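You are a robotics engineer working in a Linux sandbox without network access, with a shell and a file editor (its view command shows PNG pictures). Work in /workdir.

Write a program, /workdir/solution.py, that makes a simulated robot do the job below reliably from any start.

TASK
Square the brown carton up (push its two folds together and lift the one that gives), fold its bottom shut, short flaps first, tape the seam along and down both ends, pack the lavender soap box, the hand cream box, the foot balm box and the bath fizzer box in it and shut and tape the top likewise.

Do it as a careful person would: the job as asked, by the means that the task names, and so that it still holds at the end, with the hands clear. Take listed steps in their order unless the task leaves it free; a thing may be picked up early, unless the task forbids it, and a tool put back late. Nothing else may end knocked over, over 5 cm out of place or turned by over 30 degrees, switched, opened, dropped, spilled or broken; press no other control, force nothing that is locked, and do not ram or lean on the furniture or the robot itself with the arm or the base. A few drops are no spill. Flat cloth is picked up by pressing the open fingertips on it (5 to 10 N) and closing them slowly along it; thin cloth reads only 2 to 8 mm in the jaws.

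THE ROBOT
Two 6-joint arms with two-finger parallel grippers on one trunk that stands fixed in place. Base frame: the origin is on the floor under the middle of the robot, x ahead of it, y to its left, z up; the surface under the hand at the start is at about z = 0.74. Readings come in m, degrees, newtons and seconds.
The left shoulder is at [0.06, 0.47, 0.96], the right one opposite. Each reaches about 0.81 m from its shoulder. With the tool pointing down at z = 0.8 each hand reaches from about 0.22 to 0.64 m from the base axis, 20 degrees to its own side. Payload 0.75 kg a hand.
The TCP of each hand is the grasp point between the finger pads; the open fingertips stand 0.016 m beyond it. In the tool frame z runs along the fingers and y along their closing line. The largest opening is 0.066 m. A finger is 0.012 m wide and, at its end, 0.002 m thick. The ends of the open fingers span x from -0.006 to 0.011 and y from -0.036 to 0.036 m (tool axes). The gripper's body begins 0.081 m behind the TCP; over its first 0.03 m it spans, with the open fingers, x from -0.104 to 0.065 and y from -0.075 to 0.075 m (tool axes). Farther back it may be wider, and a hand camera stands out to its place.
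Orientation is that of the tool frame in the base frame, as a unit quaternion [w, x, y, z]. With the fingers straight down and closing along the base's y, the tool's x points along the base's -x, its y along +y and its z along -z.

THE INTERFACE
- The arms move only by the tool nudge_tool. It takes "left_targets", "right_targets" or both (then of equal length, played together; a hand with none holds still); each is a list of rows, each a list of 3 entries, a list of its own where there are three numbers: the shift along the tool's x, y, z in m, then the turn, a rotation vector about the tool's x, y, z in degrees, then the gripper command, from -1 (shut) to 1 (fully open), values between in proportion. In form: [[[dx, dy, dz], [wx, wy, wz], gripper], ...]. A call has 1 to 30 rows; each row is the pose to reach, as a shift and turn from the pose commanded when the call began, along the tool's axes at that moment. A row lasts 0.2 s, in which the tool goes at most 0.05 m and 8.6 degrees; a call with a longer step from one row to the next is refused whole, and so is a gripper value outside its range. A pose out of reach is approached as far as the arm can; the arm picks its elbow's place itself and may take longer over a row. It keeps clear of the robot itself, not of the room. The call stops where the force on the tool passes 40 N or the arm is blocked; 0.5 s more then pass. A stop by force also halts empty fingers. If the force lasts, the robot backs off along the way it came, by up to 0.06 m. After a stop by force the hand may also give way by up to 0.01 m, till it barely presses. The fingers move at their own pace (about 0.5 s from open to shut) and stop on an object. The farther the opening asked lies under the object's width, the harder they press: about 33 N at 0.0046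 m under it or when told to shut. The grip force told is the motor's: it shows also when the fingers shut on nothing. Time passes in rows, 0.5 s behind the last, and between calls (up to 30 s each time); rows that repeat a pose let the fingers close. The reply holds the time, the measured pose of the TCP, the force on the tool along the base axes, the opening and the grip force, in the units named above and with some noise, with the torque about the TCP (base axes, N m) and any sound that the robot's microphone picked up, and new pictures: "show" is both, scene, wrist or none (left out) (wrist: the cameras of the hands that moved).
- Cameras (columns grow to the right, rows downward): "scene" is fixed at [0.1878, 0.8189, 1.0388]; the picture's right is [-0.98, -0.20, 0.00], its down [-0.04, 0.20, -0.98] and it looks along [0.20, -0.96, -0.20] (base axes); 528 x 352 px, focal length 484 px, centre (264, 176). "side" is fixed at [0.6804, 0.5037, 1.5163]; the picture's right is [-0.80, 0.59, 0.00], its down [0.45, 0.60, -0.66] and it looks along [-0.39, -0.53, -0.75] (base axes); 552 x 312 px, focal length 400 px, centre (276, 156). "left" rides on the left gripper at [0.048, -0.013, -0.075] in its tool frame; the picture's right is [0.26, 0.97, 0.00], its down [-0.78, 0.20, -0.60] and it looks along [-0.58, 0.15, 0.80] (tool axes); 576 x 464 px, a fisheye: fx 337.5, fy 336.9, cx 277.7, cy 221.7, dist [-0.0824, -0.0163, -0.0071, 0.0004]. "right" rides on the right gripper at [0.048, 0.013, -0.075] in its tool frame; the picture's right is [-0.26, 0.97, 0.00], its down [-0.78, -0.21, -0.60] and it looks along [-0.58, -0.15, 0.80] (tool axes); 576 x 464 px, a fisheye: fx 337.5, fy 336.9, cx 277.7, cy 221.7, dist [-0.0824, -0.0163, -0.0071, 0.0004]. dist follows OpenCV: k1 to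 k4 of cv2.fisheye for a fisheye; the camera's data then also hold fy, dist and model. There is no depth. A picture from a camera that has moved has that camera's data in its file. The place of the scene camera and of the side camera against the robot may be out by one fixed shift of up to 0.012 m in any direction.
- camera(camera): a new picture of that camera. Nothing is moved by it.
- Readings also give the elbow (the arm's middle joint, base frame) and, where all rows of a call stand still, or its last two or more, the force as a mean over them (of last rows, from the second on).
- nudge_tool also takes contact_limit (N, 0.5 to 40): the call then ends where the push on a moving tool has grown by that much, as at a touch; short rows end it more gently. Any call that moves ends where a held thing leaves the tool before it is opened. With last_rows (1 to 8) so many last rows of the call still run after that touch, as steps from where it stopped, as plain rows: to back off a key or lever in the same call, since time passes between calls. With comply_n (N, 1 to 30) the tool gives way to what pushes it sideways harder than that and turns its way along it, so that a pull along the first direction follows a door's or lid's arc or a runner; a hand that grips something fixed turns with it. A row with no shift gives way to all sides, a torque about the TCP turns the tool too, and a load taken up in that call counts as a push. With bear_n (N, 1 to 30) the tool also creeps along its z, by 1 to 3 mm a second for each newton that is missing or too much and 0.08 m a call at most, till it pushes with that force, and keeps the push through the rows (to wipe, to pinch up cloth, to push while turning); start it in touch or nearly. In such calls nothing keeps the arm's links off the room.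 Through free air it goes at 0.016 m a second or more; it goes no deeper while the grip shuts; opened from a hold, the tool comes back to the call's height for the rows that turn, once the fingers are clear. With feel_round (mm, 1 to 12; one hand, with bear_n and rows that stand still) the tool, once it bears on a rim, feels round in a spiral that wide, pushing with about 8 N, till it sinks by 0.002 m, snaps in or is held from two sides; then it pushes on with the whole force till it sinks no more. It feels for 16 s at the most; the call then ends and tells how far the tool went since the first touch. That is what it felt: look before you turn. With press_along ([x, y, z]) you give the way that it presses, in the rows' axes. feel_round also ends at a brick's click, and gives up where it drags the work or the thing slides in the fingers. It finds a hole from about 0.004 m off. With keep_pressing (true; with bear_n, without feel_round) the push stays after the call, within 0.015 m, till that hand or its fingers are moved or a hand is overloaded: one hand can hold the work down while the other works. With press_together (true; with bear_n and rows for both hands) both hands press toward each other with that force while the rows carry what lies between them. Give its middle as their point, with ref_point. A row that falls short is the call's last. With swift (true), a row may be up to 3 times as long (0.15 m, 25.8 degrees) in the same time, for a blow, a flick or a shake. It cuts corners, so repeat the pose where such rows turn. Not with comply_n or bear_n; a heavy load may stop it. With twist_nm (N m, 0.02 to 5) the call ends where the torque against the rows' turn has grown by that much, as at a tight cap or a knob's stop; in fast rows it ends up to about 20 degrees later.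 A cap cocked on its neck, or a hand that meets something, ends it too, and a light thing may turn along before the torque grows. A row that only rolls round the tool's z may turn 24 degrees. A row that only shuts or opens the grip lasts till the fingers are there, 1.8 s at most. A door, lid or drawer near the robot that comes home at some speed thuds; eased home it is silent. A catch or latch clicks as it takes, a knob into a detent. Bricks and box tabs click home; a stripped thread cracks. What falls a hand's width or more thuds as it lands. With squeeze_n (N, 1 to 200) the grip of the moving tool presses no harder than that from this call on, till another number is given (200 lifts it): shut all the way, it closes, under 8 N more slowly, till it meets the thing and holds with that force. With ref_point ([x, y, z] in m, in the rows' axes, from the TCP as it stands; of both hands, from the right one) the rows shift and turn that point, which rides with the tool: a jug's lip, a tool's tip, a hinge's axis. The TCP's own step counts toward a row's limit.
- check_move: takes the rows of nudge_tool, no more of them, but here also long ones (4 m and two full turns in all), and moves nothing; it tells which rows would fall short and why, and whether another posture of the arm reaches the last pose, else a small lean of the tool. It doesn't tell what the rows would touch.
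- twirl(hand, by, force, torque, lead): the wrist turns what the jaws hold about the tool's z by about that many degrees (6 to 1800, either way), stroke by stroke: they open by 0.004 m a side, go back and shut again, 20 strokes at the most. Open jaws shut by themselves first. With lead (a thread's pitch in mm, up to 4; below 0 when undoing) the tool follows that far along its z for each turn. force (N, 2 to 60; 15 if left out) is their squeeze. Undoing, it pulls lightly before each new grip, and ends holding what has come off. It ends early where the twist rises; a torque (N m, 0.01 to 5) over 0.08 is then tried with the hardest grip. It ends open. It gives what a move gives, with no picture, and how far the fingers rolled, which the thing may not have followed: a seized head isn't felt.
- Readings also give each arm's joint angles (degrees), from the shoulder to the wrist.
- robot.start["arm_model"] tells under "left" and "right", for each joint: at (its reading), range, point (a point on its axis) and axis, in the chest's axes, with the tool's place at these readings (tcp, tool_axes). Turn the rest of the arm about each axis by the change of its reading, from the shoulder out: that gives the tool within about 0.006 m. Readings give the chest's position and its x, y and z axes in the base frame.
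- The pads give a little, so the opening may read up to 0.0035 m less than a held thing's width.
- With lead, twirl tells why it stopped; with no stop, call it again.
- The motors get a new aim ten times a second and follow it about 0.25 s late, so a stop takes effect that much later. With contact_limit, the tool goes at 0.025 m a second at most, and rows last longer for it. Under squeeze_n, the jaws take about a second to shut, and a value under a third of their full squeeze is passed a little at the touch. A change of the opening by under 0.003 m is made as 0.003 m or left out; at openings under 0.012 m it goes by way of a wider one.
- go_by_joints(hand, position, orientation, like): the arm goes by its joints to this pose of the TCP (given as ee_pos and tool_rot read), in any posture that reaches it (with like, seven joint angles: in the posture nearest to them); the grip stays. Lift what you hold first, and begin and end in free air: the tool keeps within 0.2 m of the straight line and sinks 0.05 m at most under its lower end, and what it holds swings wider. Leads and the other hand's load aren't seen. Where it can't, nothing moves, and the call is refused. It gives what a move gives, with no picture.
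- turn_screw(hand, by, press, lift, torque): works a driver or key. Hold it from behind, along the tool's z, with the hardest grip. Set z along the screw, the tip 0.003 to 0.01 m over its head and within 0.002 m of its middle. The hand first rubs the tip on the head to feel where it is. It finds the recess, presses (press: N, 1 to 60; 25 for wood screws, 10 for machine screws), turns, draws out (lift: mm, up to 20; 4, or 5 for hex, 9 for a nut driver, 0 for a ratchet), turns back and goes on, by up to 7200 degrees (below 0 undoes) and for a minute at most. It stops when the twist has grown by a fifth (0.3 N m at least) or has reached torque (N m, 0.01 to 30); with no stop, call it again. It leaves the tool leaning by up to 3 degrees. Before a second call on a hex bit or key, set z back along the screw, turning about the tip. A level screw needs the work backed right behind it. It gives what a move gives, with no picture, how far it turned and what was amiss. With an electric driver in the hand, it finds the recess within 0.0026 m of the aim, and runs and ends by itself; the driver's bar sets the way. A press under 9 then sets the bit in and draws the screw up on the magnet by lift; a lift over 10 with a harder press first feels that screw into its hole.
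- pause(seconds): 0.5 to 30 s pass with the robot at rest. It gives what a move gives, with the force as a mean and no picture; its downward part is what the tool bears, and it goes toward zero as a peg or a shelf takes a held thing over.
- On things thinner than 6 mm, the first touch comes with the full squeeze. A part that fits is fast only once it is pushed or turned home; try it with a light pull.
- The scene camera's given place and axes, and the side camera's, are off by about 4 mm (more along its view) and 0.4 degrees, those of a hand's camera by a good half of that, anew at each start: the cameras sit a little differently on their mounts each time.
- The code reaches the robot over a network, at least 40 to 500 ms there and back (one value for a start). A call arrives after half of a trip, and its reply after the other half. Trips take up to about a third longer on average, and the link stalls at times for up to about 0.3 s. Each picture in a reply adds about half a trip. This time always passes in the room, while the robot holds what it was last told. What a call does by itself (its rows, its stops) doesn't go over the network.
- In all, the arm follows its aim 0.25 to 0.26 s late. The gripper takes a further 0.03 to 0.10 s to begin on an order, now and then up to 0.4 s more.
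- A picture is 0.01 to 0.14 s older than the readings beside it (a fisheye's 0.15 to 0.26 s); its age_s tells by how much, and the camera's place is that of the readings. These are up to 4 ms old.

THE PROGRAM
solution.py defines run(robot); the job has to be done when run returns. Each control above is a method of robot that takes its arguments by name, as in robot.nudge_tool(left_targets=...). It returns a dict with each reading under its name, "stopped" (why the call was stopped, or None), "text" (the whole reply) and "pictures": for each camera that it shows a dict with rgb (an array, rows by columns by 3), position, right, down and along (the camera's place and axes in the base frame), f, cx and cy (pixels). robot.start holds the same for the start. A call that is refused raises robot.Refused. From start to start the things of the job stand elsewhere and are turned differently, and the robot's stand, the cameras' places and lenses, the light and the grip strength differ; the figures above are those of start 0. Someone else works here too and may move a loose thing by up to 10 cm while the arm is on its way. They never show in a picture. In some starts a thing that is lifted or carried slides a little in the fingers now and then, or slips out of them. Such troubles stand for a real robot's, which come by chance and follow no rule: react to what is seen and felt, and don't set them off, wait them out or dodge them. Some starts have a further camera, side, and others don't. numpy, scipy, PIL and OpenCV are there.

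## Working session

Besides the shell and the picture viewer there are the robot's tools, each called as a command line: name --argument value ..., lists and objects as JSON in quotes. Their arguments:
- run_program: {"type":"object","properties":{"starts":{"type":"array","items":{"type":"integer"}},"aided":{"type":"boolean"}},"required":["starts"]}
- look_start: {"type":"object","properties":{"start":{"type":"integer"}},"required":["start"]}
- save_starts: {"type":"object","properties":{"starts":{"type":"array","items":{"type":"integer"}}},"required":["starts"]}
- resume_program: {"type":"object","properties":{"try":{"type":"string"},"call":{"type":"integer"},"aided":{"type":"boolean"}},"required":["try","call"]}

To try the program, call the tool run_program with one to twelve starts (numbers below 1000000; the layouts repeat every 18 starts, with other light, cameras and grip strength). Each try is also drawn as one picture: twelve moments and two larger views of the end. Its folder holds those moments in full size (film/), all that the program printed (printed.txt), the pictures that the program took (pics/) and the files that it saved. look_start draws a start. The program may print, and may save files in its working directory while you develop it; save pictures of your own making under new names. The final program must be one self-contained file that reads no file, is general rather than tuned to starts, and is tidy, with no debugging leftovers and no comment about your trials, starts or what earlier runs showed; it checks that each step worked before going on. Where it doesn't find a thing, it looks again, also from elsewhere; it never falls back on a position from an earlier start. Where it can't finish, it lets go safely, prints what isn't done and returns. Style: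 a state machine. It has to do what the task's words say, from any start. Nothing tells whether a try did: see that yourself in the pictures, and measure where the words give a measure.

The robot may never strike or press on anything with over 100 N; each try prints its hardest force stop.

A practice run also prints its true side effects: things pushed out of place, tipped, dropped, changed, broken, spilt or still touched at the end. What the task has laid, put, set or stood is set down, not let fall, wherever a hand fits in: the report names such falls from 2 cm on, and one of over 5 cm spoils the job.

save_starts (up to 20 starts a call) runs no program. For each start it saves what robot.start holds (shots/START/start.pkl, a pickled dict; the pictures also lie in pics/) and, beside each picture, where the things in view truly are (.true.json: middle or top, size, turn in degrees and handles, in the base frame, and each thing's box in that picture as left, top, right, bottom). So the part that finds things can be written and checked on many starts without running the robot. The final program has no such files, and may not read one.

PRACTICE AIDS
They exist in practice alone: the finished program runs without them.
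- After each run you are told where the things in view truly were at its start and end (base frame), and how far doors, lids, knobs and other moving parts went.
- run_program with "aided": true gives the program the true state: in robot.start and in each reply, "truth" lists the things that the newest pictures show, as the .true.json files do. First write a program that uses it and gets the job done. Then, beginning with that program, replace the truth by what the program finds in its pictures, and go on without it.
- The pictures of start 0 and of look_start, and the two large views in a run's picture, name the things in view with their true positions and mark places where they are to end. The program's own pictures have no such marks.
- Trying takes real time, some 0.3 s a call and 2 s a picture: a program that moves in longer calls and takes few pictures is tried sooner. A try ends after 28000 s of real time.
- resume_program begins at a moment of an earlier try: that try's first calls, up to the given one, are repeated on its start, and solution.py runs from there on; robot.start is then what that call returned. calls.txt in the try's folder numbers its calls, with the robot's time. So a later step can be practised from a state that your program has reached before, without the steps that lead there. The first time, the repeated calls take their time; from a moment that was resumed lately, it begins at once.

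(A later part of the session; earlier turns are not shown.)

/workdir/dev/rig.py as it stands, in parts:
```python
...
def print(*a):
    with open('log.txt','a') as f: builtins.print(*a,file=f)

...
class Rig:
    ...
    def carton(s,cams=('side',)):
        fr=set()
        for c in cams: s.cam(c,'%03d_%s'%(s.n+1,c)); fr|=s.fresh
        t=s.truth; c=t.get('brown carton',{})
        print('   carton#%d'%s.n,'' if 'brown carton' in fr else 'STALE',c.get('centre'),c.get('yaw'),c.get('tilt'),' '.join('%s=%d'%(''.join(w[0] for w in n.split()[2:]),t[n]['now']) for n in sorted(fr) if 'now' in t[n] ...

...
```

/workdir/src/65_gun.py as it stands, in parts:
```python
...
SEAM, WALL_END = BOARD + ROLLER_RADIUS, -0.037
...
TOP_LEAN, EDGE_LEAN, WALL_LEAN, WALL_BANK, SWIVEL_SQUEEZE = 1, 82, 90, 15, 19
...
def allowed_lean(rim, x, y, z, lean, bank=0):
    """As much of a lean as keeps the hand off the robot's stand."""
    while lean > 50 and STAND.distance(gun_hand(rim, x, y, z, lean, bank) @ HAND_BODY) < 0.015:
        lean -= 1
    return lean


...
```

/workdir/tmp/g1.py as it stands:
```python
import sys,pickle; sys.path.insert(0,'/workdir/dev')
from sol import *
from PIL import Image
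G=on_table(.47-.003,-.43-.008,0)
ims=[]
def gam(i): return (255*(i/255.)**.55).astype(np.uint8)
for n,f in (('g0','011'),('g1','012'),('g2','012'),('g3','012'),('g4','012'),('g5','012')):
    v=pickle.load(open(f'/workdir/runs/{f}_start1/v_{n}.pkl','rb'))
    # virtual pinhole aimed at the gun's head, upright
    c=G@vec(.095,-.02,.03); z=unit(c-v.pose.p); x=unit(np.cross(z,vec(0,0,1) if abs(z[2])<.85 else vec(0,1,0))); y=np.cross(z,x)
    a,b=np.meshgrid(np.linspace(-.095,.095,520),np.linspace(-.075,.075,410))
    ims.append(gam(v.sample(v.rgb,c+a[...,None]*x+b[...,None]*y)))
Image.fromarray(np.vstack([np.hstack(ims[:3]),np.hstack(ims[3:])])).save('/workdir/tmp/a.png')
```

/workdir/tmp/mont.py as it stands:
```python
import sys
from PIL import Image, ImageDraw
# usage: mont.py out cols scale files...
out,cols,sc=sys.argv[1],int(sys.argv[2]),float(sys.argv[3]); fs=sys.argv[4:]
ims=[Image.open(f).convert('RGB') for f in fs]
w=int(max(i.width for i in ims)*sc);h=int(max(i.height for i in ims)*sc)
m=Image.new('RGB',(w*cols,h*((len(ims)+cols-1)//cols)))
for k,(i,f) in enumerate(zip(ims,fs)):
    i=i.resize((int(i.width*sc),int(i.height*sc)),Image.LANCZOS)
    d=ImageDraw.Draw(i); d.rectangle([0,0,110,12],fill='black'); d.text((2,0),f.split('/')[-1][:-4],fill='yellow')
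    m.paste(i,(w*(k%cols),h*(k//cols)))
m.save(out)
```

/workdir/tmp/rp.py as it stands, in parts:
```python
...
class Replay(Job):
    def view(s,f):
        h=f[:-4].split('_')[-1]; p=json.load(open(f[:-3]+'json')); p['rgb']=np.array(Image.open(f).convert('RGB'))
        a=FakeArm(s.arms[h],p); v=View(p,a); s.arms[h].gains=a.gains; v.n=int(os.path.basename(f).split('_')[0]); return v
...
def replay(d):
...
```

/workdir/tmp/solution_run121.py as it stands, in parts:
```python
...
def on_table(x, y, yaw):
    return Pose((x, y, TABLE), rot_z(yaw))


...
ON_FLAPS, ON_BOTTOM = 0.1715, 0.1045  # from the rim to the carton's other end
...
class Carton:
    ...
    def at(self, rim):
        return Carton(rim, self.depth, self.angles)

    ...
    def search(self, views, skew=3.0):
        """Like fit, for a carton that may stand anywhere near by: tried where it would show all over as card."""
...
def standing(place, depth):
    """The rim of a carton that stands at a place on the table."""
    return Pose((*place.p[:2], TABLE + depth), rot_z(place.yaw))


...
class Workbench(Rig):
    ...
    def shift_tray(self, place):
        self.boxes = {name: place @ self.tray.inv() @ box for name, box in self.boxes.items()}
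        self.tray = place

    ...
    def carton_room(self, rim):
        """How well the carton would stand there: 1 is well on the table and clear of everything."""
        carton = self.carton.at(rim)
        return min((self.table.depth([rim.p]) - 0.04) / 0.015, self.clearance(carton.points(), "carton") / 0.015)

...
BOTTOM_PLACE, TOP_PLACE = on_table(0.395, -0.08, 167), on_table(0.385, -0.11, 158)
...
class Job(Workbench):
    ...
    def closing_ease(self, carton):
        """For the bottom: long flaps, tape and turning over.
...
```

View /tmp/m.png

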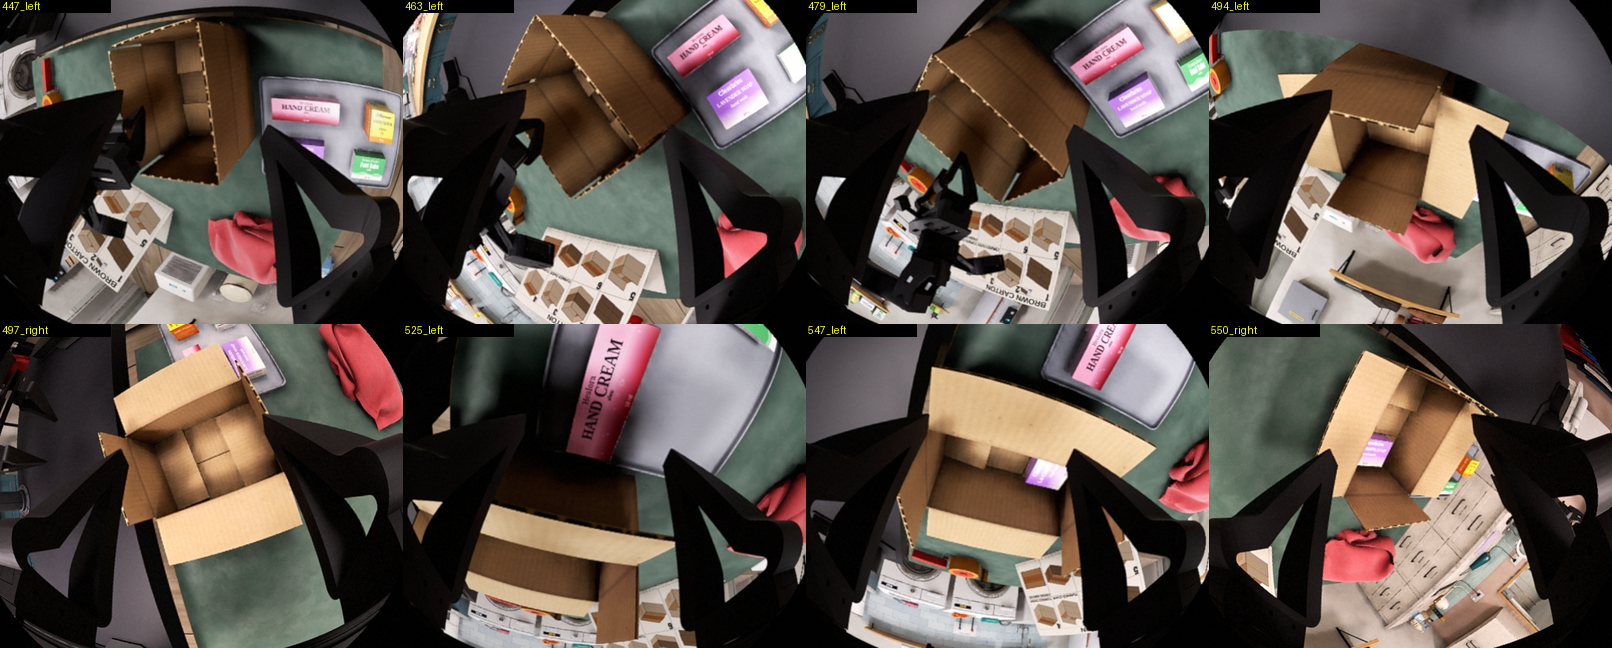

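save_starts --starts '[86]'

```text
shots/86: start.pkl, pics/000_scene.true.json, pics/000_right.true.json, pics/000_left.true.json, pics/000_side.true.json
```

```bash
cd /workdir && sed -n 140,356p src/65_gun.py; ls runs/121_start78/pics | sed 's/.json//;s/.png//' | sort -n | uniq | tr '\n' ' ' | sed 's/_right/r/g;s/_left/l/g'
```

```text
    def __init__(self, rig, rim, hold, station):
        self.rig, self.arm, self.rim, self.hold = rig, rig.right, rim, hold
        self.station, self.aim = np.array(station, float), np.r_[station, 0, 0]
        self.side, self.droop, self.bank, self.extra = 0.0, 0.0, 0.0, np.zeros(3)
        self.weak = np.interp(self.arm.reply["right_gripper_force"], (22, 30), (1, 0))
        self.q = self.arm.solve(gun_hand(rim, *station[:4]), self.arm.q)
        self.width, self.joined, self.ripped_at, rig.heard = self.arm.width, False, None, ""

    def seat(self, droop):
        """The tool's pose in the gun's frame, and the roller in the tool's, where the gun has drooped by so
        many degrees."""
        hold = self.hold @ Pose(R=rot_z(-droop))
        return hold, hold.inv() @ ROLLER

    def posture(self, aim):
        """Joint angles that put the roller in place and, near a straight wrist, give up a little of the
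        gun's bearing."""
        hold, roller = self.seat(aim[6])
        wanted, last = gun_hand(self.rim, *aim[:4], aim[7], hold), self.q

        def misfit(q):
            tool = self.arm.place(q)
            return np.r_[(tool @ roller - wanted @ roller) / 0.0003, to_rotvec(wanted.R.T @ tool.R) / 3,
                         (q - last) / vec(30, 30, 30, 2.5, 30, 30)]

        self.q = least_squares(misfit, last).x
        return self.loaded(aim)

    def loaded(self, aim):
        """The present posture, overdriven for the gun's weight and push."""
        hold, roller = self.seat(aim[6])
        push = self.rim.R @ (vec(aim[4], 0, aim[5]) + self.extra)
        return (self.q + self.arm.give(self.q, vec(0, 0, GUN_WEIGHT), hold.inv() @ GUN_MIDDLE)
                + self.arm.give(self.q, push, roller))

    def take_aim(self, station):
        """Make a station the present one. Returns the aim before it."""
        last, self.station = self.aim, np.array(station, float)
        self.aim = np.r_[self.station + (0, self.side, 0, 0, 0, 0), self.droop, self.bank]
        self.aim[3] = allowed_lean(self.rim, *self.aim[:4], self.bank)
        return last

    def follow(self, track):
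        before = len(self.rig.heard)
        stopped = self.rig.play({"right": [(q, SHUT) for q in track + track[-1:]]})
        for sound in re.findall("rip|snap", self.rig.heard[before:]):
            self.joined, self.ripped_at = sound == "rip", self.station[0]
        expect(not stopped, f"the tape gun was stopped: {stopped}")
        expect(self.arm.has_grip(), "the tape gun has slipped out of the fingers")
        self.width = min(self.width, self.arm.width)

    def run(self, *stations, speed=0.02):
        """Go through stations in one move."""
        track = []
        for station in stations:
            last = self.take_aim(station)
            step = np.abs(self.aim - last)
            count = max(np.linalg.norm(step[:3]) / speed / ROW_TIME, step[3] / 12 / ROW_TIME, step[4:].max() / 2, 1)
            track += [self.posture(aim) for aim in np.linspace(last, self.aim, 1 + int(np.ceil(count)))[1:]]
        self.follow(track)

    def lean_over(self, station):
        """Lean the gun far forward.

        The wrist passes through straight, so it goes by its joints; the arm keeps the roller in place."""
        last, track = self.take_aim(station), []
        hold, roller = self.seat(self.droop)
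        goal = self.arm.solve(gun_hand(self.rim, *self.aim[:4], self.bank, hold), np.r_[self.q[:3], 70, -60, 60])
        expect(goal is not None, "the near end of the seam is out of reach")
        for aim, q in zip(np.linspace(last, self.aim, 40)[1:], np.linspace(self.q, goal, 40)[1:]):
            fit = least_squares(lambda x: self.arm.place(np.r_[x, q[3:]]) @ roller - self.rim @ aim[:3],
                                self.q[:3], gtol=1e-12)
            self.q = np.r_[fit.x, q[3:]]
            track.append(self.loaded(aim))
        self.follow(track)

    def error(self):
        """From where the roller would be in an unyielding grip to where it is aimed, in the rim's frame."""
        return self.aim[:3] - self.rim.inv() @ (self.arm.pose @ self.seat(self.aim[6])[1])

    def twist(self):
        """How far the handle forces the jaws apart, which it does from about 2 N across the gun."""
        return self.arm.width - self.width

    def trail(self):
        """With the gun upright in free air: how far the roller trails by the twist that has stayed."""
        return np.interp(self.twist(), (0.0001, 0.0003, 0.001), (0.007 * self.weak, 0.012, 0.018))

    def hears(self, sound):
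        """Whether there was this sound since it was last asked for.

        Tape rips as it is laid, and snaps where it is cut."""
        heard, self.rig.heard = sound in self.rig.heard, self.rig.heard.replace(sound, "")
        return heard

    def correct(self, within=0.004):
        """Push against whatever holds the roller off its aim, along the axes on which it does not press."""
        free = vec(abs(self.station[4]) < 3, 1, self.station[5] == 0)
        self.extra *= free
        for _ in range(4):
            error = self.error() * free
            if np.abs(error).max() < within:
                return
            stiffness = self.rim.R.T @ self.arm.stiffness(self.seat(self.aim[6])[1]) @ self.rim.R
            self.extra = np.clip(self.extra + 0.7 * (stiffness @ error) * free, -10, 10)
            self.run(self.station)

    def lay(self, part, station):
        """Go to a station. If no tape comes off the roll, go back and try a little to either side."""
        back, middle = self.station, self.side
        for side in (0, -0.009, 0.009):
            if side:
                self.side = middle + side
                self.run(back)
            self.run(station)
            self.correct()
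            if self.joined and abs(station[0] - self.ripped_at) < RIP_SPACING:
                return
        raise Trouble(f"no tape comes off the roll on {part}")

    def expect_whole(self, part):
        expect(not self.hears("snap"), f"the tape has broken on {part}")

    def climb(self, y):
        """Up the far wall, leaning more and more, so that the gun's weight helps to press the roller on."""
        for side in (0, -0.009, 0.009):
            self.side = side
            self.run((-0.13, y, -0.034, 12, 0, 0))
            self.correct()
            self.hears("rip")
            for x, z, lean in ((-0.104, -0.034, 12), (-0.101, -0.023, 15), (-0.099, -0.013, 20), (-0.097, -0.004, 26)):
                self.run((x, y, z + 0.003 * self.weak, lean, 5, 0))
                self.correct(0.005)
            if self.hears("rip"):
                self.hears("snap")
                self.run((-0.092, y, 0.009, 22, 5, 0), (-0.096, y - 0.003, 0.024, 6, 3, 0))
                return
            self.run((-0.13, y, 0, 26, 0, 0))
        raise Trouble("no tape comes off the roll on the far end")

    def roll(self, y, *xs):
        """Along the top, bearing on it at the height where it is felt to be."""
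        for x in xs:
            height = np.clip(self.aim[2] - self.error()[2], SEAM - 0.008, SEAM + 0.012)
            self.lay("the seam", (x, y, height, TOP_LEAN, 1, -7))
            expect(self.twist() < 0.002, "the roller has caught on something")

    def feel_top(self):
        """Set the roller down lightly, and from now on take heights from where it comes to rest."""
        x, y, _, lean = self.station[:4]
        self.run((x, y, SEAM, lean, 0, -5))
        self.rim = self.rim.shifted(0, 0, np.clip(-self.error()[2], -0.012, 0.012))

    def feel_edge(self, y, skew):
        """Roll on till the roller drops over the near edge, and from now on take places from that edge and its wall."""
        for x in np.arange(0.104, 0.15, 0.007):
            self.run((x, y, SEAM - 0.004, EDGE_LEAN, 0, -3))
            if x > 0.11 and self.error()[2] > 0.003:
                edge = vec(BODY[0], 0, 0)
                shift = np.clip(x - self.error()[0] - 0.117, -0.004, 0.025)
                self.rim = self.rim @ Pose(edge + (shift, 0, 0), rot_z(-skew)) @ Pose(-edge)
                self.aim[0] -= shift
                return
        raise Trouble("the roller does not come to the near edge")

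    def descend(self, y):
        """Down the near wall.

        The gun droops as it is pressed on, so that is done bit by bit while the wrist makes up for it."""
        top = -0.008 + 0.007 * self.weak
        self.run((0.124, y, self.station[2], EDGE_LEAN, 0, 0))
        self.bank = WALL_BANK
        for x, side in ((0.113, 0), (0.109, 0.009), (0.105, -0.009), (0.1, 0)):
            self.side, rips = side, []
            self.run((0.122, y, top, WALL_LEAN, 0, 0))
            self.correct()
            self.hears("rip")
            for off, z, push in ((0.004, 0, -2.5), (0.001, -0.006, -4), (0, -0.016, -5), (0, WALL_END + 0.008, -5)):
                self.run((x + off, y, top + z, WALL_LEAN, push, 0))
                expect(self.error()[0] < 0.016, "the roller is not on the near wall")
                self.droop = np.interp(self.twist(), (0.0002, 0.0006, 0.005), (0, 5, 19))
                if self.hears("snap"):
                    break
                rips.append(self.hears("rip"))
            if any(rips[0 if self.droop > 5 else 2:]):
                return
            self.run((0.124, y, self.station[2], WALL_LEAN, 0, 0))
        raise Trouble("no tape comes off the roll on the near end")

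    def cut(self):
        """Tip the gun back till its blade has cut the tape."""
        (x, y, z), self.bank = self.station[:3], 0
        for push in (-3, -6):
            for k, lean in enumerate((60, 45, 35, 25, 18)):
                if not self.joined:
                    return
                self.run((x + 0.002 * k + 0.001, y, z, lean, push, 0))
                self.correct(0.006)
        expect(not self.joined, "the blade does not cut the tape")

    def leave(self):
        """Take the roller off the wall that it is on, and up."""
        x, y, z, lean = self.station[:4]
        x = np.copysign(0.13, x) if z < 0 else x
        self.extra[:] = 0
        self.run((x, y, self.aim[2] + 0.006, lean, 0, 0))
        self.run((x, y, 0.04, max(lean, 40) if x > 0.1 else lean, 0, 0), speed=0.06)


def taping_plan(rim):
    """The stroke in two runs, since the wrist passes through straight as the gun leans forward."""
    upright = [(-0.15, 0, -0.02, 9), (-0.1, 0, -0.034, 11)] + [(x, 0, SEAM, TOP_LEAN) for x in (-0.09, 0, 0.09)]
    leaning = [(x, -0.01, z, allowed_lean(rim, x, -0.01, z, lean, bank), bank)
               for x, z, lean, bank in ((0.094, SEAM, EDGE_LEAN, 0), (0.11, WALL_END, WALL_LEAN, WALL_BANK))]
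    return [("right", np.vstack([hand_points(HANDLE_WIDTH), GUN_LOAD]), [gun_hand(rim, *station) for station in run])
            for run in (upright, leaning)]
000l 000r 000_scene 000_side 003l 005r 009l 011r 015l 017r 022r 027r 034r 039r 043r 048r 053r 057r 061r 069l 074l 081l 086l 091l 094l 099l 102l 106l 109l 127l 130l 133l 154r 159r 165r 172l 176l 179l 199l 202r 220l 223r 235l 238r 258l 262r 274l 277r 298l 301r 313r 316r 319r 331r 336r 388l 392r 413l 416r 428l 431r 444l 447r 451l 477l 504l 525l 546l 549r 563l 566r 584l 588r 602r 605r 609r 612r 615r 618r 621r 624r 627r 634l 638r 641r 644r 647r 665l 669r 673r 676r 679r 695r 698r 701r 704r 721r 724r 727r 740r 743r 746r 758r 763r 830l 834r 848r 851r 854r 857r 860r 871r 876r 945l 950r 953l 956r 969r 972r 975r 986r 991r 1059l 1064r 1077r 1080r 1084r 1093r 1098r 1167r 1170r 1173r 1176l 1179l 1196l 1199l 
```

View /workdir/runs/121_start78/film.png

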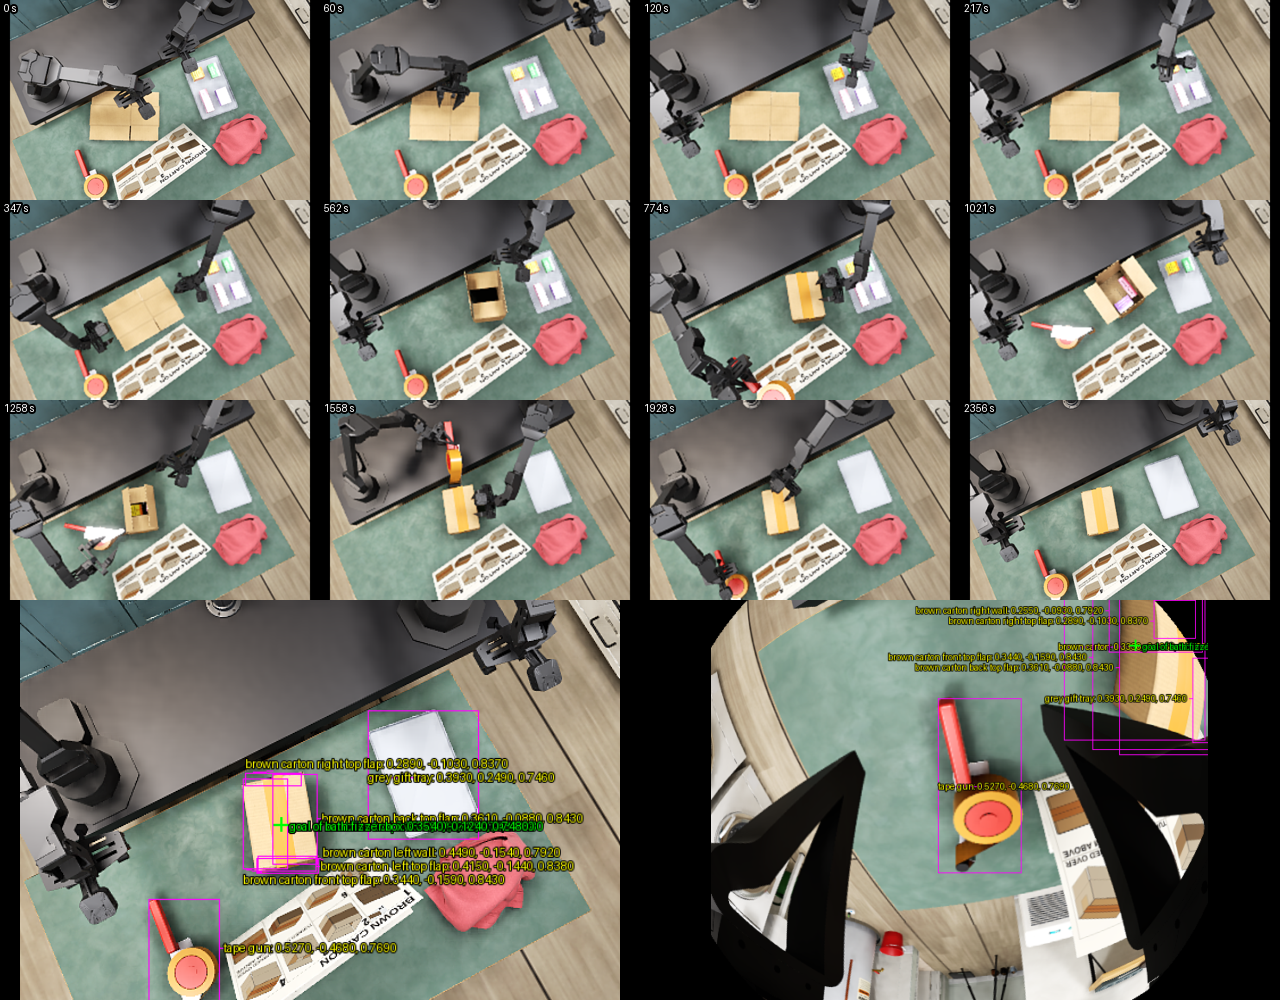

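```bash
cd /workdir/tmp && sed -n 100,139p ../src/65_gun.py; rm -f /tmp/rp_121*; cat > a78.py <<'E'
from rp import *
J=replay('121_start78')
P='/workdir/runs/121_start78/pics/'
def V(*n): return [J.view(glob.glob(P+'%03d_*.png'%k)[0]) for k in n]
for ns,ang,pl in (((546,549),(-80,0,-80,0),on_table(.33,-.01,185)),((563,566),(-80,0,-80,0),TOP_PLACE),((584,588),(-80,90,-80,90),TOP_PLACE),((602,605),(90,)*4,TOP_PLACE),((634,638),(45,90)*2,TOP_PLACE),((740,743),(90,)*4,TOP_PLACE),((830,834),(90,)*4,TOP_PLACE),((945,950),(90,)*4,TOP_PLACE),((1059,1064),(90,)*4,TOP_PLACE)):
    c,s=Carton(standing(pl,ON_BOTTOM),ON_BOTTOM,ang).search(V(*ns),3)[:2]
    print(ns,c.rim.p,round(c.rim.yaw,1),c.angles,round(s,2),'lean',round(allowed_lean(c.rim,0.11,-.01,WALL_END,WALL_LEAN,WALL_BANK),1),round(allowed_lean(c.rim,0.122,-.01,-.008,WALL_LEAN,WALL_BANK),1))
E
python3 a78.py; cd ../runs/121_start78/pics; python3 /workdir/tmp/mont.py /tmp/m.png 4 0.7 830_left.png 834_right.png 945_left.png 950_right.png 1059_left.png 1064_right.png 1077_right.png 1080_right.png
```

```text
            return guess @ Pose(x[:3], from_rotvec(x[3:]))

        x, share, _ = fit_outline(views, is_gun, lambda x: [varied(x) @ part for part in GUN_SHAPE],
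                                  vec(0.01, 0.01, 0.01, 8, 6, 6))
        red = sum(view.sample(view.evidence(is_handle), varied(x) @ HANDLE_LINE[None]).mean() for view in views)
        fits.append((share + score, varied(x), share * min(red / 1.5, 1)))
    return max(fits, key=itemgetter(0))[1:]


def measure_hold(view, tool):
    """How the gun sits in the hand, from the rim of its roll, which shows between the fingers; None if it does not."""
    tape = view.evidence(is_tape)
    band = np.array([[(-0.015, y, 0.055 + z) for y in np.linspace(-0.029, -0.017, 9)]
                     for z in np.linspace(-0.002, 0.002, 8)])

    def contrast(hold):
        values = view.sample(tape, tool @ hold.inv() @ band)
        return values[:4].mean() - values[4:].mean()

    hold = max(map(gun_hold, np.arange(0.001, 0.022, 0.0004)), key=contrast)
    return hold if contrast(hold) > 0.5 else None


def gun_hand(rim, x, y, z, lean, bank=0, hold=GUN_HOLD):
    """The tool pose that sets the roller at x, y, z in the rim's frame, the gun leaning forward and banked by so much.

    It is set a little askew, so that pushing on it does not swivel it back in the fingers."""
    upright, skew = np.array([[1.0, 0, 0], [0, 0, 1], [0, -1, 0]]), 1 + 1.7 * max(cos_sin(lean)[1], 0)
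    return rim @ placed(ROLLER, rot_x(bank) @ upright @ rot_z(90 + lean) @ rot_y(skew), (x, y, z)) @ hold


def allowed_lean(rim, x, y, z, lean, bank=0):
    """As much of a lean as keeps the hand off the robot's stand."""
    while lean > 50 and STAND.distance(gun_hand(rim, x, y, z, lean, bank) @ HAND_BODY) < 0.015:
        lean -= 1
    return lean


class Stroke:
    """Leads the gun's roller along the seam through stations (x, y, z, lean, push along x, push along z)."""
(546, 549) [0.317 0.015 0.845] -170.8 [-76.276   8.099 -81.53    1.6  ] 0.62 lean 74 81
(563, 566) [ 0.356 -0.118  0.845] 155.6 [-82.373   4.976 -79.685  -0.522] 0.55 lean 74 81
(584, 588) [ 0.348 -0.108  0.845] 161.1 [-77.91   88.058 -84.21   93.037] 0.43 lean 74 81
(602, 605) [ 0.346 -0.124  0.845] 160.2 [91.    91.609 91.    81.615] 0.55 lean 74 81
(634, 638) [ 0.355 -0.112  0.845] 161.3 [36.554 90.    37.23  90.   ] 0.46 lean 74 81
(740, 743) [ 0.346 -0.117  0.845] 160.3 [70.676 83.989 90.993 70.058] 0.81 lean 74 81
(830, 834) [ 0.352 -0.112  0.845] 164.4 [88.449 80.62  89.433 90.   ] 0.47 lean 74 81
(945, 950) [ 0.353 -0.111  0.845] 163.9 [91.    99.516 91.    89.972] 0.33 lean 74 81
(1059, 1064) [ 0.35  -0.121  0.845] 162.4 [86.009 85.905 83.824 83.395] 0.54 lean 74 81
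```

View /tmp/m.png

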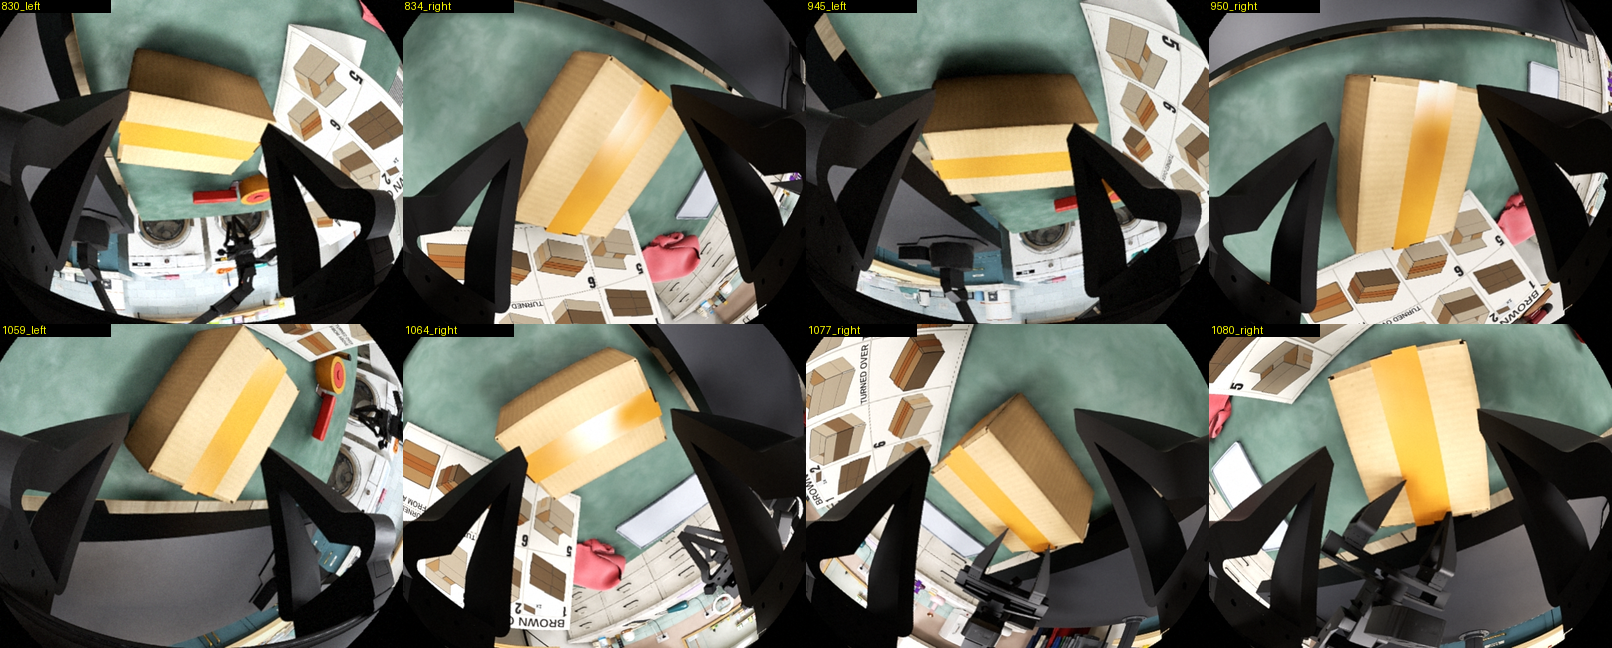

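```bash
cd /workdir/tmp && ls ../runs/121_start78; ls ../runs | grep -E "start(6|24|42|60|78|1014|1032)$" | sort -n | tail -8 | tr '\n' ' '; grep -n "WALL_LEAN\b.*=\|EDGE_LEAN.*=\|WALL_END.*=\|^SEAM" ../src/65_gun.py; cat > b78.py <<'E'
from rp import *
for x in np.arange(.33,.43,.01):
  print(round(x,2),[ (allowed_lean(standing(on_table(x,-.11,yaw),ON_BOTTOM),0.11,-.01,WALL_END,WALL_LEAN,WALL_BANK)) for yaw in (150,155,160,165)])
J=replay('121_start78')
J.shift_tray(on_table(.39,.34,J.tray.yaw)); J.boxes={}
J.carton=Carton(standing(TOP_PLACE,ON_BOTTOM),ON_BOTTOM,(-80,0,-80,0))
for y in (-.06,-.085,-.11,-.135):
  print(y,[[round(min(J.closing_ease(J.carton.at(r)),J.carton_room(r)),1) for yaw in (148,158,168) for r in [standing(on_table(x,y,yaw),ON_BOTTOM)]] for x in (.345,.355,.365,.375,.385)])
E
python3 b78.py | sed 's/np.float64//g'; cat tf.py | head -20; cat use.sh; ls *.py | tr '\n' ' ' | head -c 1500
```

```text
calls.txt
film
film.png
pics
printed.txt
solution.py
094_start24 095_start24 100_start6 101_start6 102_start42 111_start60 119_start78 121_start78 12:SEAM, WALL_END = BOARD + ROLLER_RADIUS, -0.037
14:TOP_LEAN, EDGE_LEAN, WALL_LEAN, WALL_BANK, SWIVEL_SQUEEZE = 1, 82, 90, 15, 19
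0.33 [74, 74, 74, 74]
0.34 [74, 74, 74, 74]
0.35 [74, 74, 74, 74]
0.36 [74, 74, 74, 74]
0.37 [74, 74, 74, 74]
0.38 [74, 74, 74, 74]
0.39 [74, 74, 74, 74]
0.4 [74, 74, 74, 74]
0.41 [74, 74, 74, 74]
0.42 [74, 74, 74, 74]
-0.06 [[0.0, 0.0, 0.0], [0.0, 0.0, 0.0], [0.0, 0.0, 0.0], [0.0, 0.0, 0.0], [0.0, 0.0, 0.0]]
-0.085 [[0.0, 0.0, 0.0], [0.0, 0.0, 0.0], [0.0, 0.0, 0.0], [0.0, 0.0, 0.0], [0.0, 0.0, 0.0]]
-0.11 [[0.0, 0.0, 0.0], [0.0, 0.0, 0.0], [0.0, 0.0, 0.0], [0.0, 0.0, 0.0], [0.0, 0.0, 0.0]]
-0.135 [[0.0, 0.0, 0.0], [0.0, 0.0, 0.0], [0.0, 0.0, 0.0], [0.0, 0.0, 0.0], [0.0, 0.0, 0.0]]
"""tf.py run start : call times of each stroke, and the pictures after it"""
import sys,glob,os
d='/workdir/runs/%s_start%s'%tuple(sys.argv[1:3])
L=[l.split() for l in open(d+'/calls.txt')]
F=sorted((f for f in glob.glob(d+'/pics/*.png') if '/000_' not in f),key=lambda f:int(os.path.basename(f).split('_')[0]))
C=[i for i,l in enumerate(L) if l[3]=='camera']
for k in range(3,len(F)-1):
    if C[k]-C[k-1]>24 and all('right' in f for f in F[k-3:k]):
        print(os.path.basename(F[k]),os.path.basename(F[k+1]),'from',L[C[k-1]+1][0],' '.join('%.1f%s'%(float(L[n][1])-float(L[n-1][1]),'' if L[n][3]=='nudge_tool' else L[n][3][0]) for n in range(C[k-1]+1,C[k]+1)))
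#!/bin/bash
printf "import sys\nsys.dont_write_bytecode=True\nsys.path.insert(0,'/workdir/dev')\nfrom $1 import run\n" > /workdir/solution.py
65_gun_083.py 65_gun_085.py 65_gun_090.py 80_job_083.py 80_job_085.py 80_job_090.py a14.py a30.py a31.py a32.py a33.py a34.py a35.py a36.py a37.py a40.py a41.py a42.py a43.py a44.py a45.py a46.py a47.py a48.py a49.py a50.py a51.py a52.py a53.py a54.py a55.py a56.py a57.py a58.py a59.py a60.py a61.py a62.py a63.py a64.py a65.py a66.py a67.py a68.py a78.py b78.py c1.py c2.py c3.py c4.py c5.py c6.py cal.py cfg_base.py col.py crop.py d1.py d2.py d20.py d3.py d4.py d5.py d8.py dr.py e.py e1.py e2.py e3.py e4.py e40.py e41.py e42.py e43.py e44.py e5.py e_1.py e_2.py e_3.py e_4.py ed.py g1.py g2.py gp.py h1.py h2.py h3.py h4.py h5.py h6.py h7.py h8.py h9.py hv.py k1.py k2.py k3.py k4.py kp.py lag.py lay.py lint.py m1.py m2.py m3.py mont.py p1.py p2.py p3.py p8.py p9.py plan.py plan2.py pv.py q.py q1.py q2.py q3.py r1.py rc.py rd.py rp.py rv.py s1.py s2.py scan1.py sf.py sg.py sm.py solution_087.py solution_run111.py solution_run114.py solution_run119.py solution_run121.py sq.py summ.py sv.py t1.py t2.py t3.py tab.py td.py td2.py td3.py td4.py td5.py td6.py tf.py ts.py wrap.py wrap2.py ys.py 
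```

```bash
cd /workdir/tmp && python3 tf.py 121 78; python3 tf.py 121 82; cat ../dev/g1.py; cat ../dev/peek.py
```

```text
388_left.png 392_right.png from 294 2.2 2.2 1.4 1.4 1.3 1.0 1.0 3.5 1.4 0.9 2.0 2.2 2.1 2.3 1.9 4.0 2.8 2.6 3.4 6.3 2.9 1.0 1.0 2.1 1.4 1.2 1.6 2.3 1.2 1.2 1.4 1.5 3.5 2.2 1.8 1.5 2.0 7.7 6.1 4.1 1.2 1.7 0.9 1.2 1.3 0.9g 2.5 1.1p 0.0c
830_left.png 834_right.png from 706 2.3 1.0 2.2 1.3 1.4 1.4 3.0 1.3 1.0 2.0 2.2 2.2 0.9 2.2 2.2 4.1 2.8 2.6 3.5 6.2 3.2 2.0 1.3 1.2 1.3 2.6 1.0 1.2 1.1 1.4 1.6 1.3 2.4 1.4 1.2 1.3 1.6 1.6 2.6 1.6 1.1 1.4 1.6 1.8 2.5 1.7 1.2 1.4 1.6 1.9 1.4 2.2 1.8 2.1 1.0 1.9 8.6 6.2 3.7 3.0 2.7 1.4 2.1 1.8 1.1p 0.1c
945_left.png 950_right.png from 817 2.3 0.9 2.2 1.5 1.4 1.3 3.1 1.3 1.0 2.0 2.1 2.2 1.0 2.3 2.1 4.2 2.8 2.6 3.4 6.5 2.9 2.2 1.4 1.1 1.3 1.1 2.4 1.2 1.2 1.3 1.6 1.4 2.4 1.3 1.2 1.3 1.6 1.6 2.6 1.5 1.2 1.4 1.6 1.7 2.4 1.8 1.2 1.3 1.6 2.0 1.4 2.3 1.7 2.2 0.9 2.0 10.6 6.2 1.9 3.0 2.9 1.4 2.1 0.8g 1.8 1.1p 0.0c
1059_left.png 1064_right.png from 929 2.2 1.0 2.2 1.3 1.4 1.4 3.1 1.4 0.9 2.0 2.2 2.2 1.0 2.1 2.2 4.2 2.8 2.6 3.4 6.3 2.9 2.0 1.3 1.2 1.4 2.4 0.9 1.3 1.2 1.3 1.6 1.4 2.4 1.4 1.1 1.4 1.5 1.6 2.6 1.6 1.2 1.3 1.6 1.8 2.4 1.8 1.1 1.4 1.6 2.0 1.3 2.2 1.8 2.1 1.0 1.9 7.7 6.1 3.6 2.9 2.9 1.8 2.2 0.8g 3.4 1.0p 0.1c
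1167_right.png 1170_right.png from 1034 2.2 1.0 2.2 1.3 1.4 1.4 3.0 1.4 0.9 2.0 2.2 2.2 0.9 2.2 2.2 4.1 2.8 2.6 3.4 6.3 2.9 2.0 1.4 1.1 1.3 1.2 2.3 1.0 1.2 1.1 1.4 1.6 1.3 2.4 1.4 1.1 1.4 1.6 1.6 2.6 1.6 1.1 1.4 1.6 1.8 2.3 1.8 1.2 1.3 1.6 2.0 1.3 2.3 1.8 2.1 1.0 1.9 7.5 6.1 1.4 2.9 2.8 1.7 2.2 1.1 1.9 1.0p 0.0c
373_left.png 377_right.png from 278 2.6 2.4 1.6 1.5 1.6 1.2 1.1 3.2 1.6 1.2 1.1 2.2 2.4 2.3 2.4 2.4 4.4 3.0 2.8 3.6 6.7 3.1 2.2 1.6 1.3 1.4 1.4 2.6 1.2 1.4 1.4 1.5 1.8 3.7 2.6 1.9 1.9 2.1 6.9 6.4 3.1 3.0 1.6 2.3 2.4 1.8 1.3p 0.2c
639_left.png 643_right.png from 534 2.6 1.2 2.4 1.5 1.6 1.6 1.1 1.2 3.2 1.6 1.1 2.2 2.4 2.4 2.4 2.4 4.4 3.0 2.8 3.7 6.5 3.1 2.2 1.6 1.3 1.4 1.4 2.6 1.4 1.4 1.5 1.8 2.6 2.4 2.0 1.7 2.2 6.8 5.6 3.1 3.0 1.5 2.4 2.2 2.6 1.2p 0.2c
"""run the real states with logging; settings in dev/cfg.py"""
from lab import *
import cfg, traceback
J=None
def wrap_method(cls,name,after):
    f=getattr(cls,name)
    def g(*a,**k):
        r=f(*a,**k); after(r,*a,**k); return r
    setattr(cls,name,g)
def draw(view,parts,name):
    im=np.ascontiguousarray(view.rgb).copy()
    for p in outline(view,parts)[1]: cv2.circle(im,(int(p[0]),int(p[1])),1,(255,0,0),-1)
    Image.fromarray(im).save(name)
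def fitted(r,c,views,*a,**k):
    n=J.robot.n
    log('   fit#%d'%n,r[0].rim.p,'yaw %.1f skew %.1f'%(r[0].rim.yaw,r[0].skew),np.round(r[0].angles),'share %.2f n %d'%r[1:],'moved',np.round(1e3*(r[0].rim.p-c.rim.p)[:2]))
    if not os.path.exists('fit_%03d.pkl'%n): pickle.dump((c,views,J.robot.truth),open('fit_%03d.pkl'%n,'wb'))
    for v in views: draw(v,r[0].parts(),'f_%03d_%s.png'%(n,v.hand))
def packed(job):
    t=job.robot.truth; U=cfg.true_rim(job)
    for n in BOXES:
        if n not in job.boxes and n in t: log('   ',n,'in carton',np.round(1e3*(U.inv()@np.array(t[n]['centre'])-(0,0,FLOOR))),'yaw %.0f'%wrap(t[n]['yaw']-U.yaw),'tilt',t[n].get('tilt'))
def things(job,tag):
    tap=job.robot; cams=[c for c in ('side','scene') if c in CAMS]
    pic(job,'scene',tag); t=tap.truth; fr=tap.fresh
    if job.carton is None and job.flat is not None:
        F=true_flat(job); log('   flat true',F.p,'%.1f'%F.yaw,'est-true',np.round((job.flat.p-F.p)*1e3),'%.1f'%(job.flat.yaw-F.yaw))
    elif job.carton is not None:
        try: truth_box(job,off=(0,0,0),cams=cams)
        except Exception as e: log('   no truth box',e)
        c=job.carton; log('   est centre',c.rim@vec(0,0,-.0505),'yaw %.1f skew %.1f'%(c.rim.yaw,c.skew),np.round(c.angles))
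    if tag=='set_box' and not job.boxes: packed(job)
    if tag in ('take_stock','clear_tray','return_tray','spread_flaps','look_again'):
        g=t['grey gift tray']; log('   tray true',g['centre'],g['yaw'],'est-true',np.round((job.tray.p-g['centre'])*1e3))
        for n,p in job.boxes.items(): log('   ',n,t[n]['centre'],t[n]['yaw'],np.round((p.p-t[n]['centre'])[:2]*1e3),'%.0f'%(wrap(4*(p.yaw-t[n]['yaw']))/4))
def run(robot):
    global J,CAMS
    J,label=begin(robot); J.robot.verbose=cfg.VERBOSE
    CAMS=getattr(J,'cams',None) or list(robot.start['pictures']); J.cams=CAMS
    wrap_method(Carton,'search',fitted)
    def init(s,*a):
        Exception.__init__(s,*a); log('   TROUBLE',*a,[f.name for f in traceback.extract_stack() if 'sol.py' in f.filename][-5:]); st(J)
    Trouble.__init__=init
    if hasattr(cfg,'hook'): cfg.hook(J,globals())
    state=getattr(cfg,'FROM',None) or label or 'survey'; first=True
    try:
        while state and (first or state not in cfg.UNTIL):
            if not first: snap(J,state)
            first=False; t0=time.process_time(); was=state
            state=J.step(state); log('   cpu %.1f'%(time.process_time()-t0))
            if was not in ('survey','fetch_gun','tape','pick_box') or state=='draw_back':
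                try: things(J,was)
                except Exception as e: log('   things failed',repr(e))
        if state: snap(J,state)
    except Exception: log(traceback.format_exc())
import re
def run(robot):
    r=robot.start
    for h in ('left','right'): print(h,r.get(h+'_ee_pos'),r.get(h+'_ft_force'),r.get(h+'_width'))
    print(r['stopped'], re.findall(r'heard:.*',r['text']))
```

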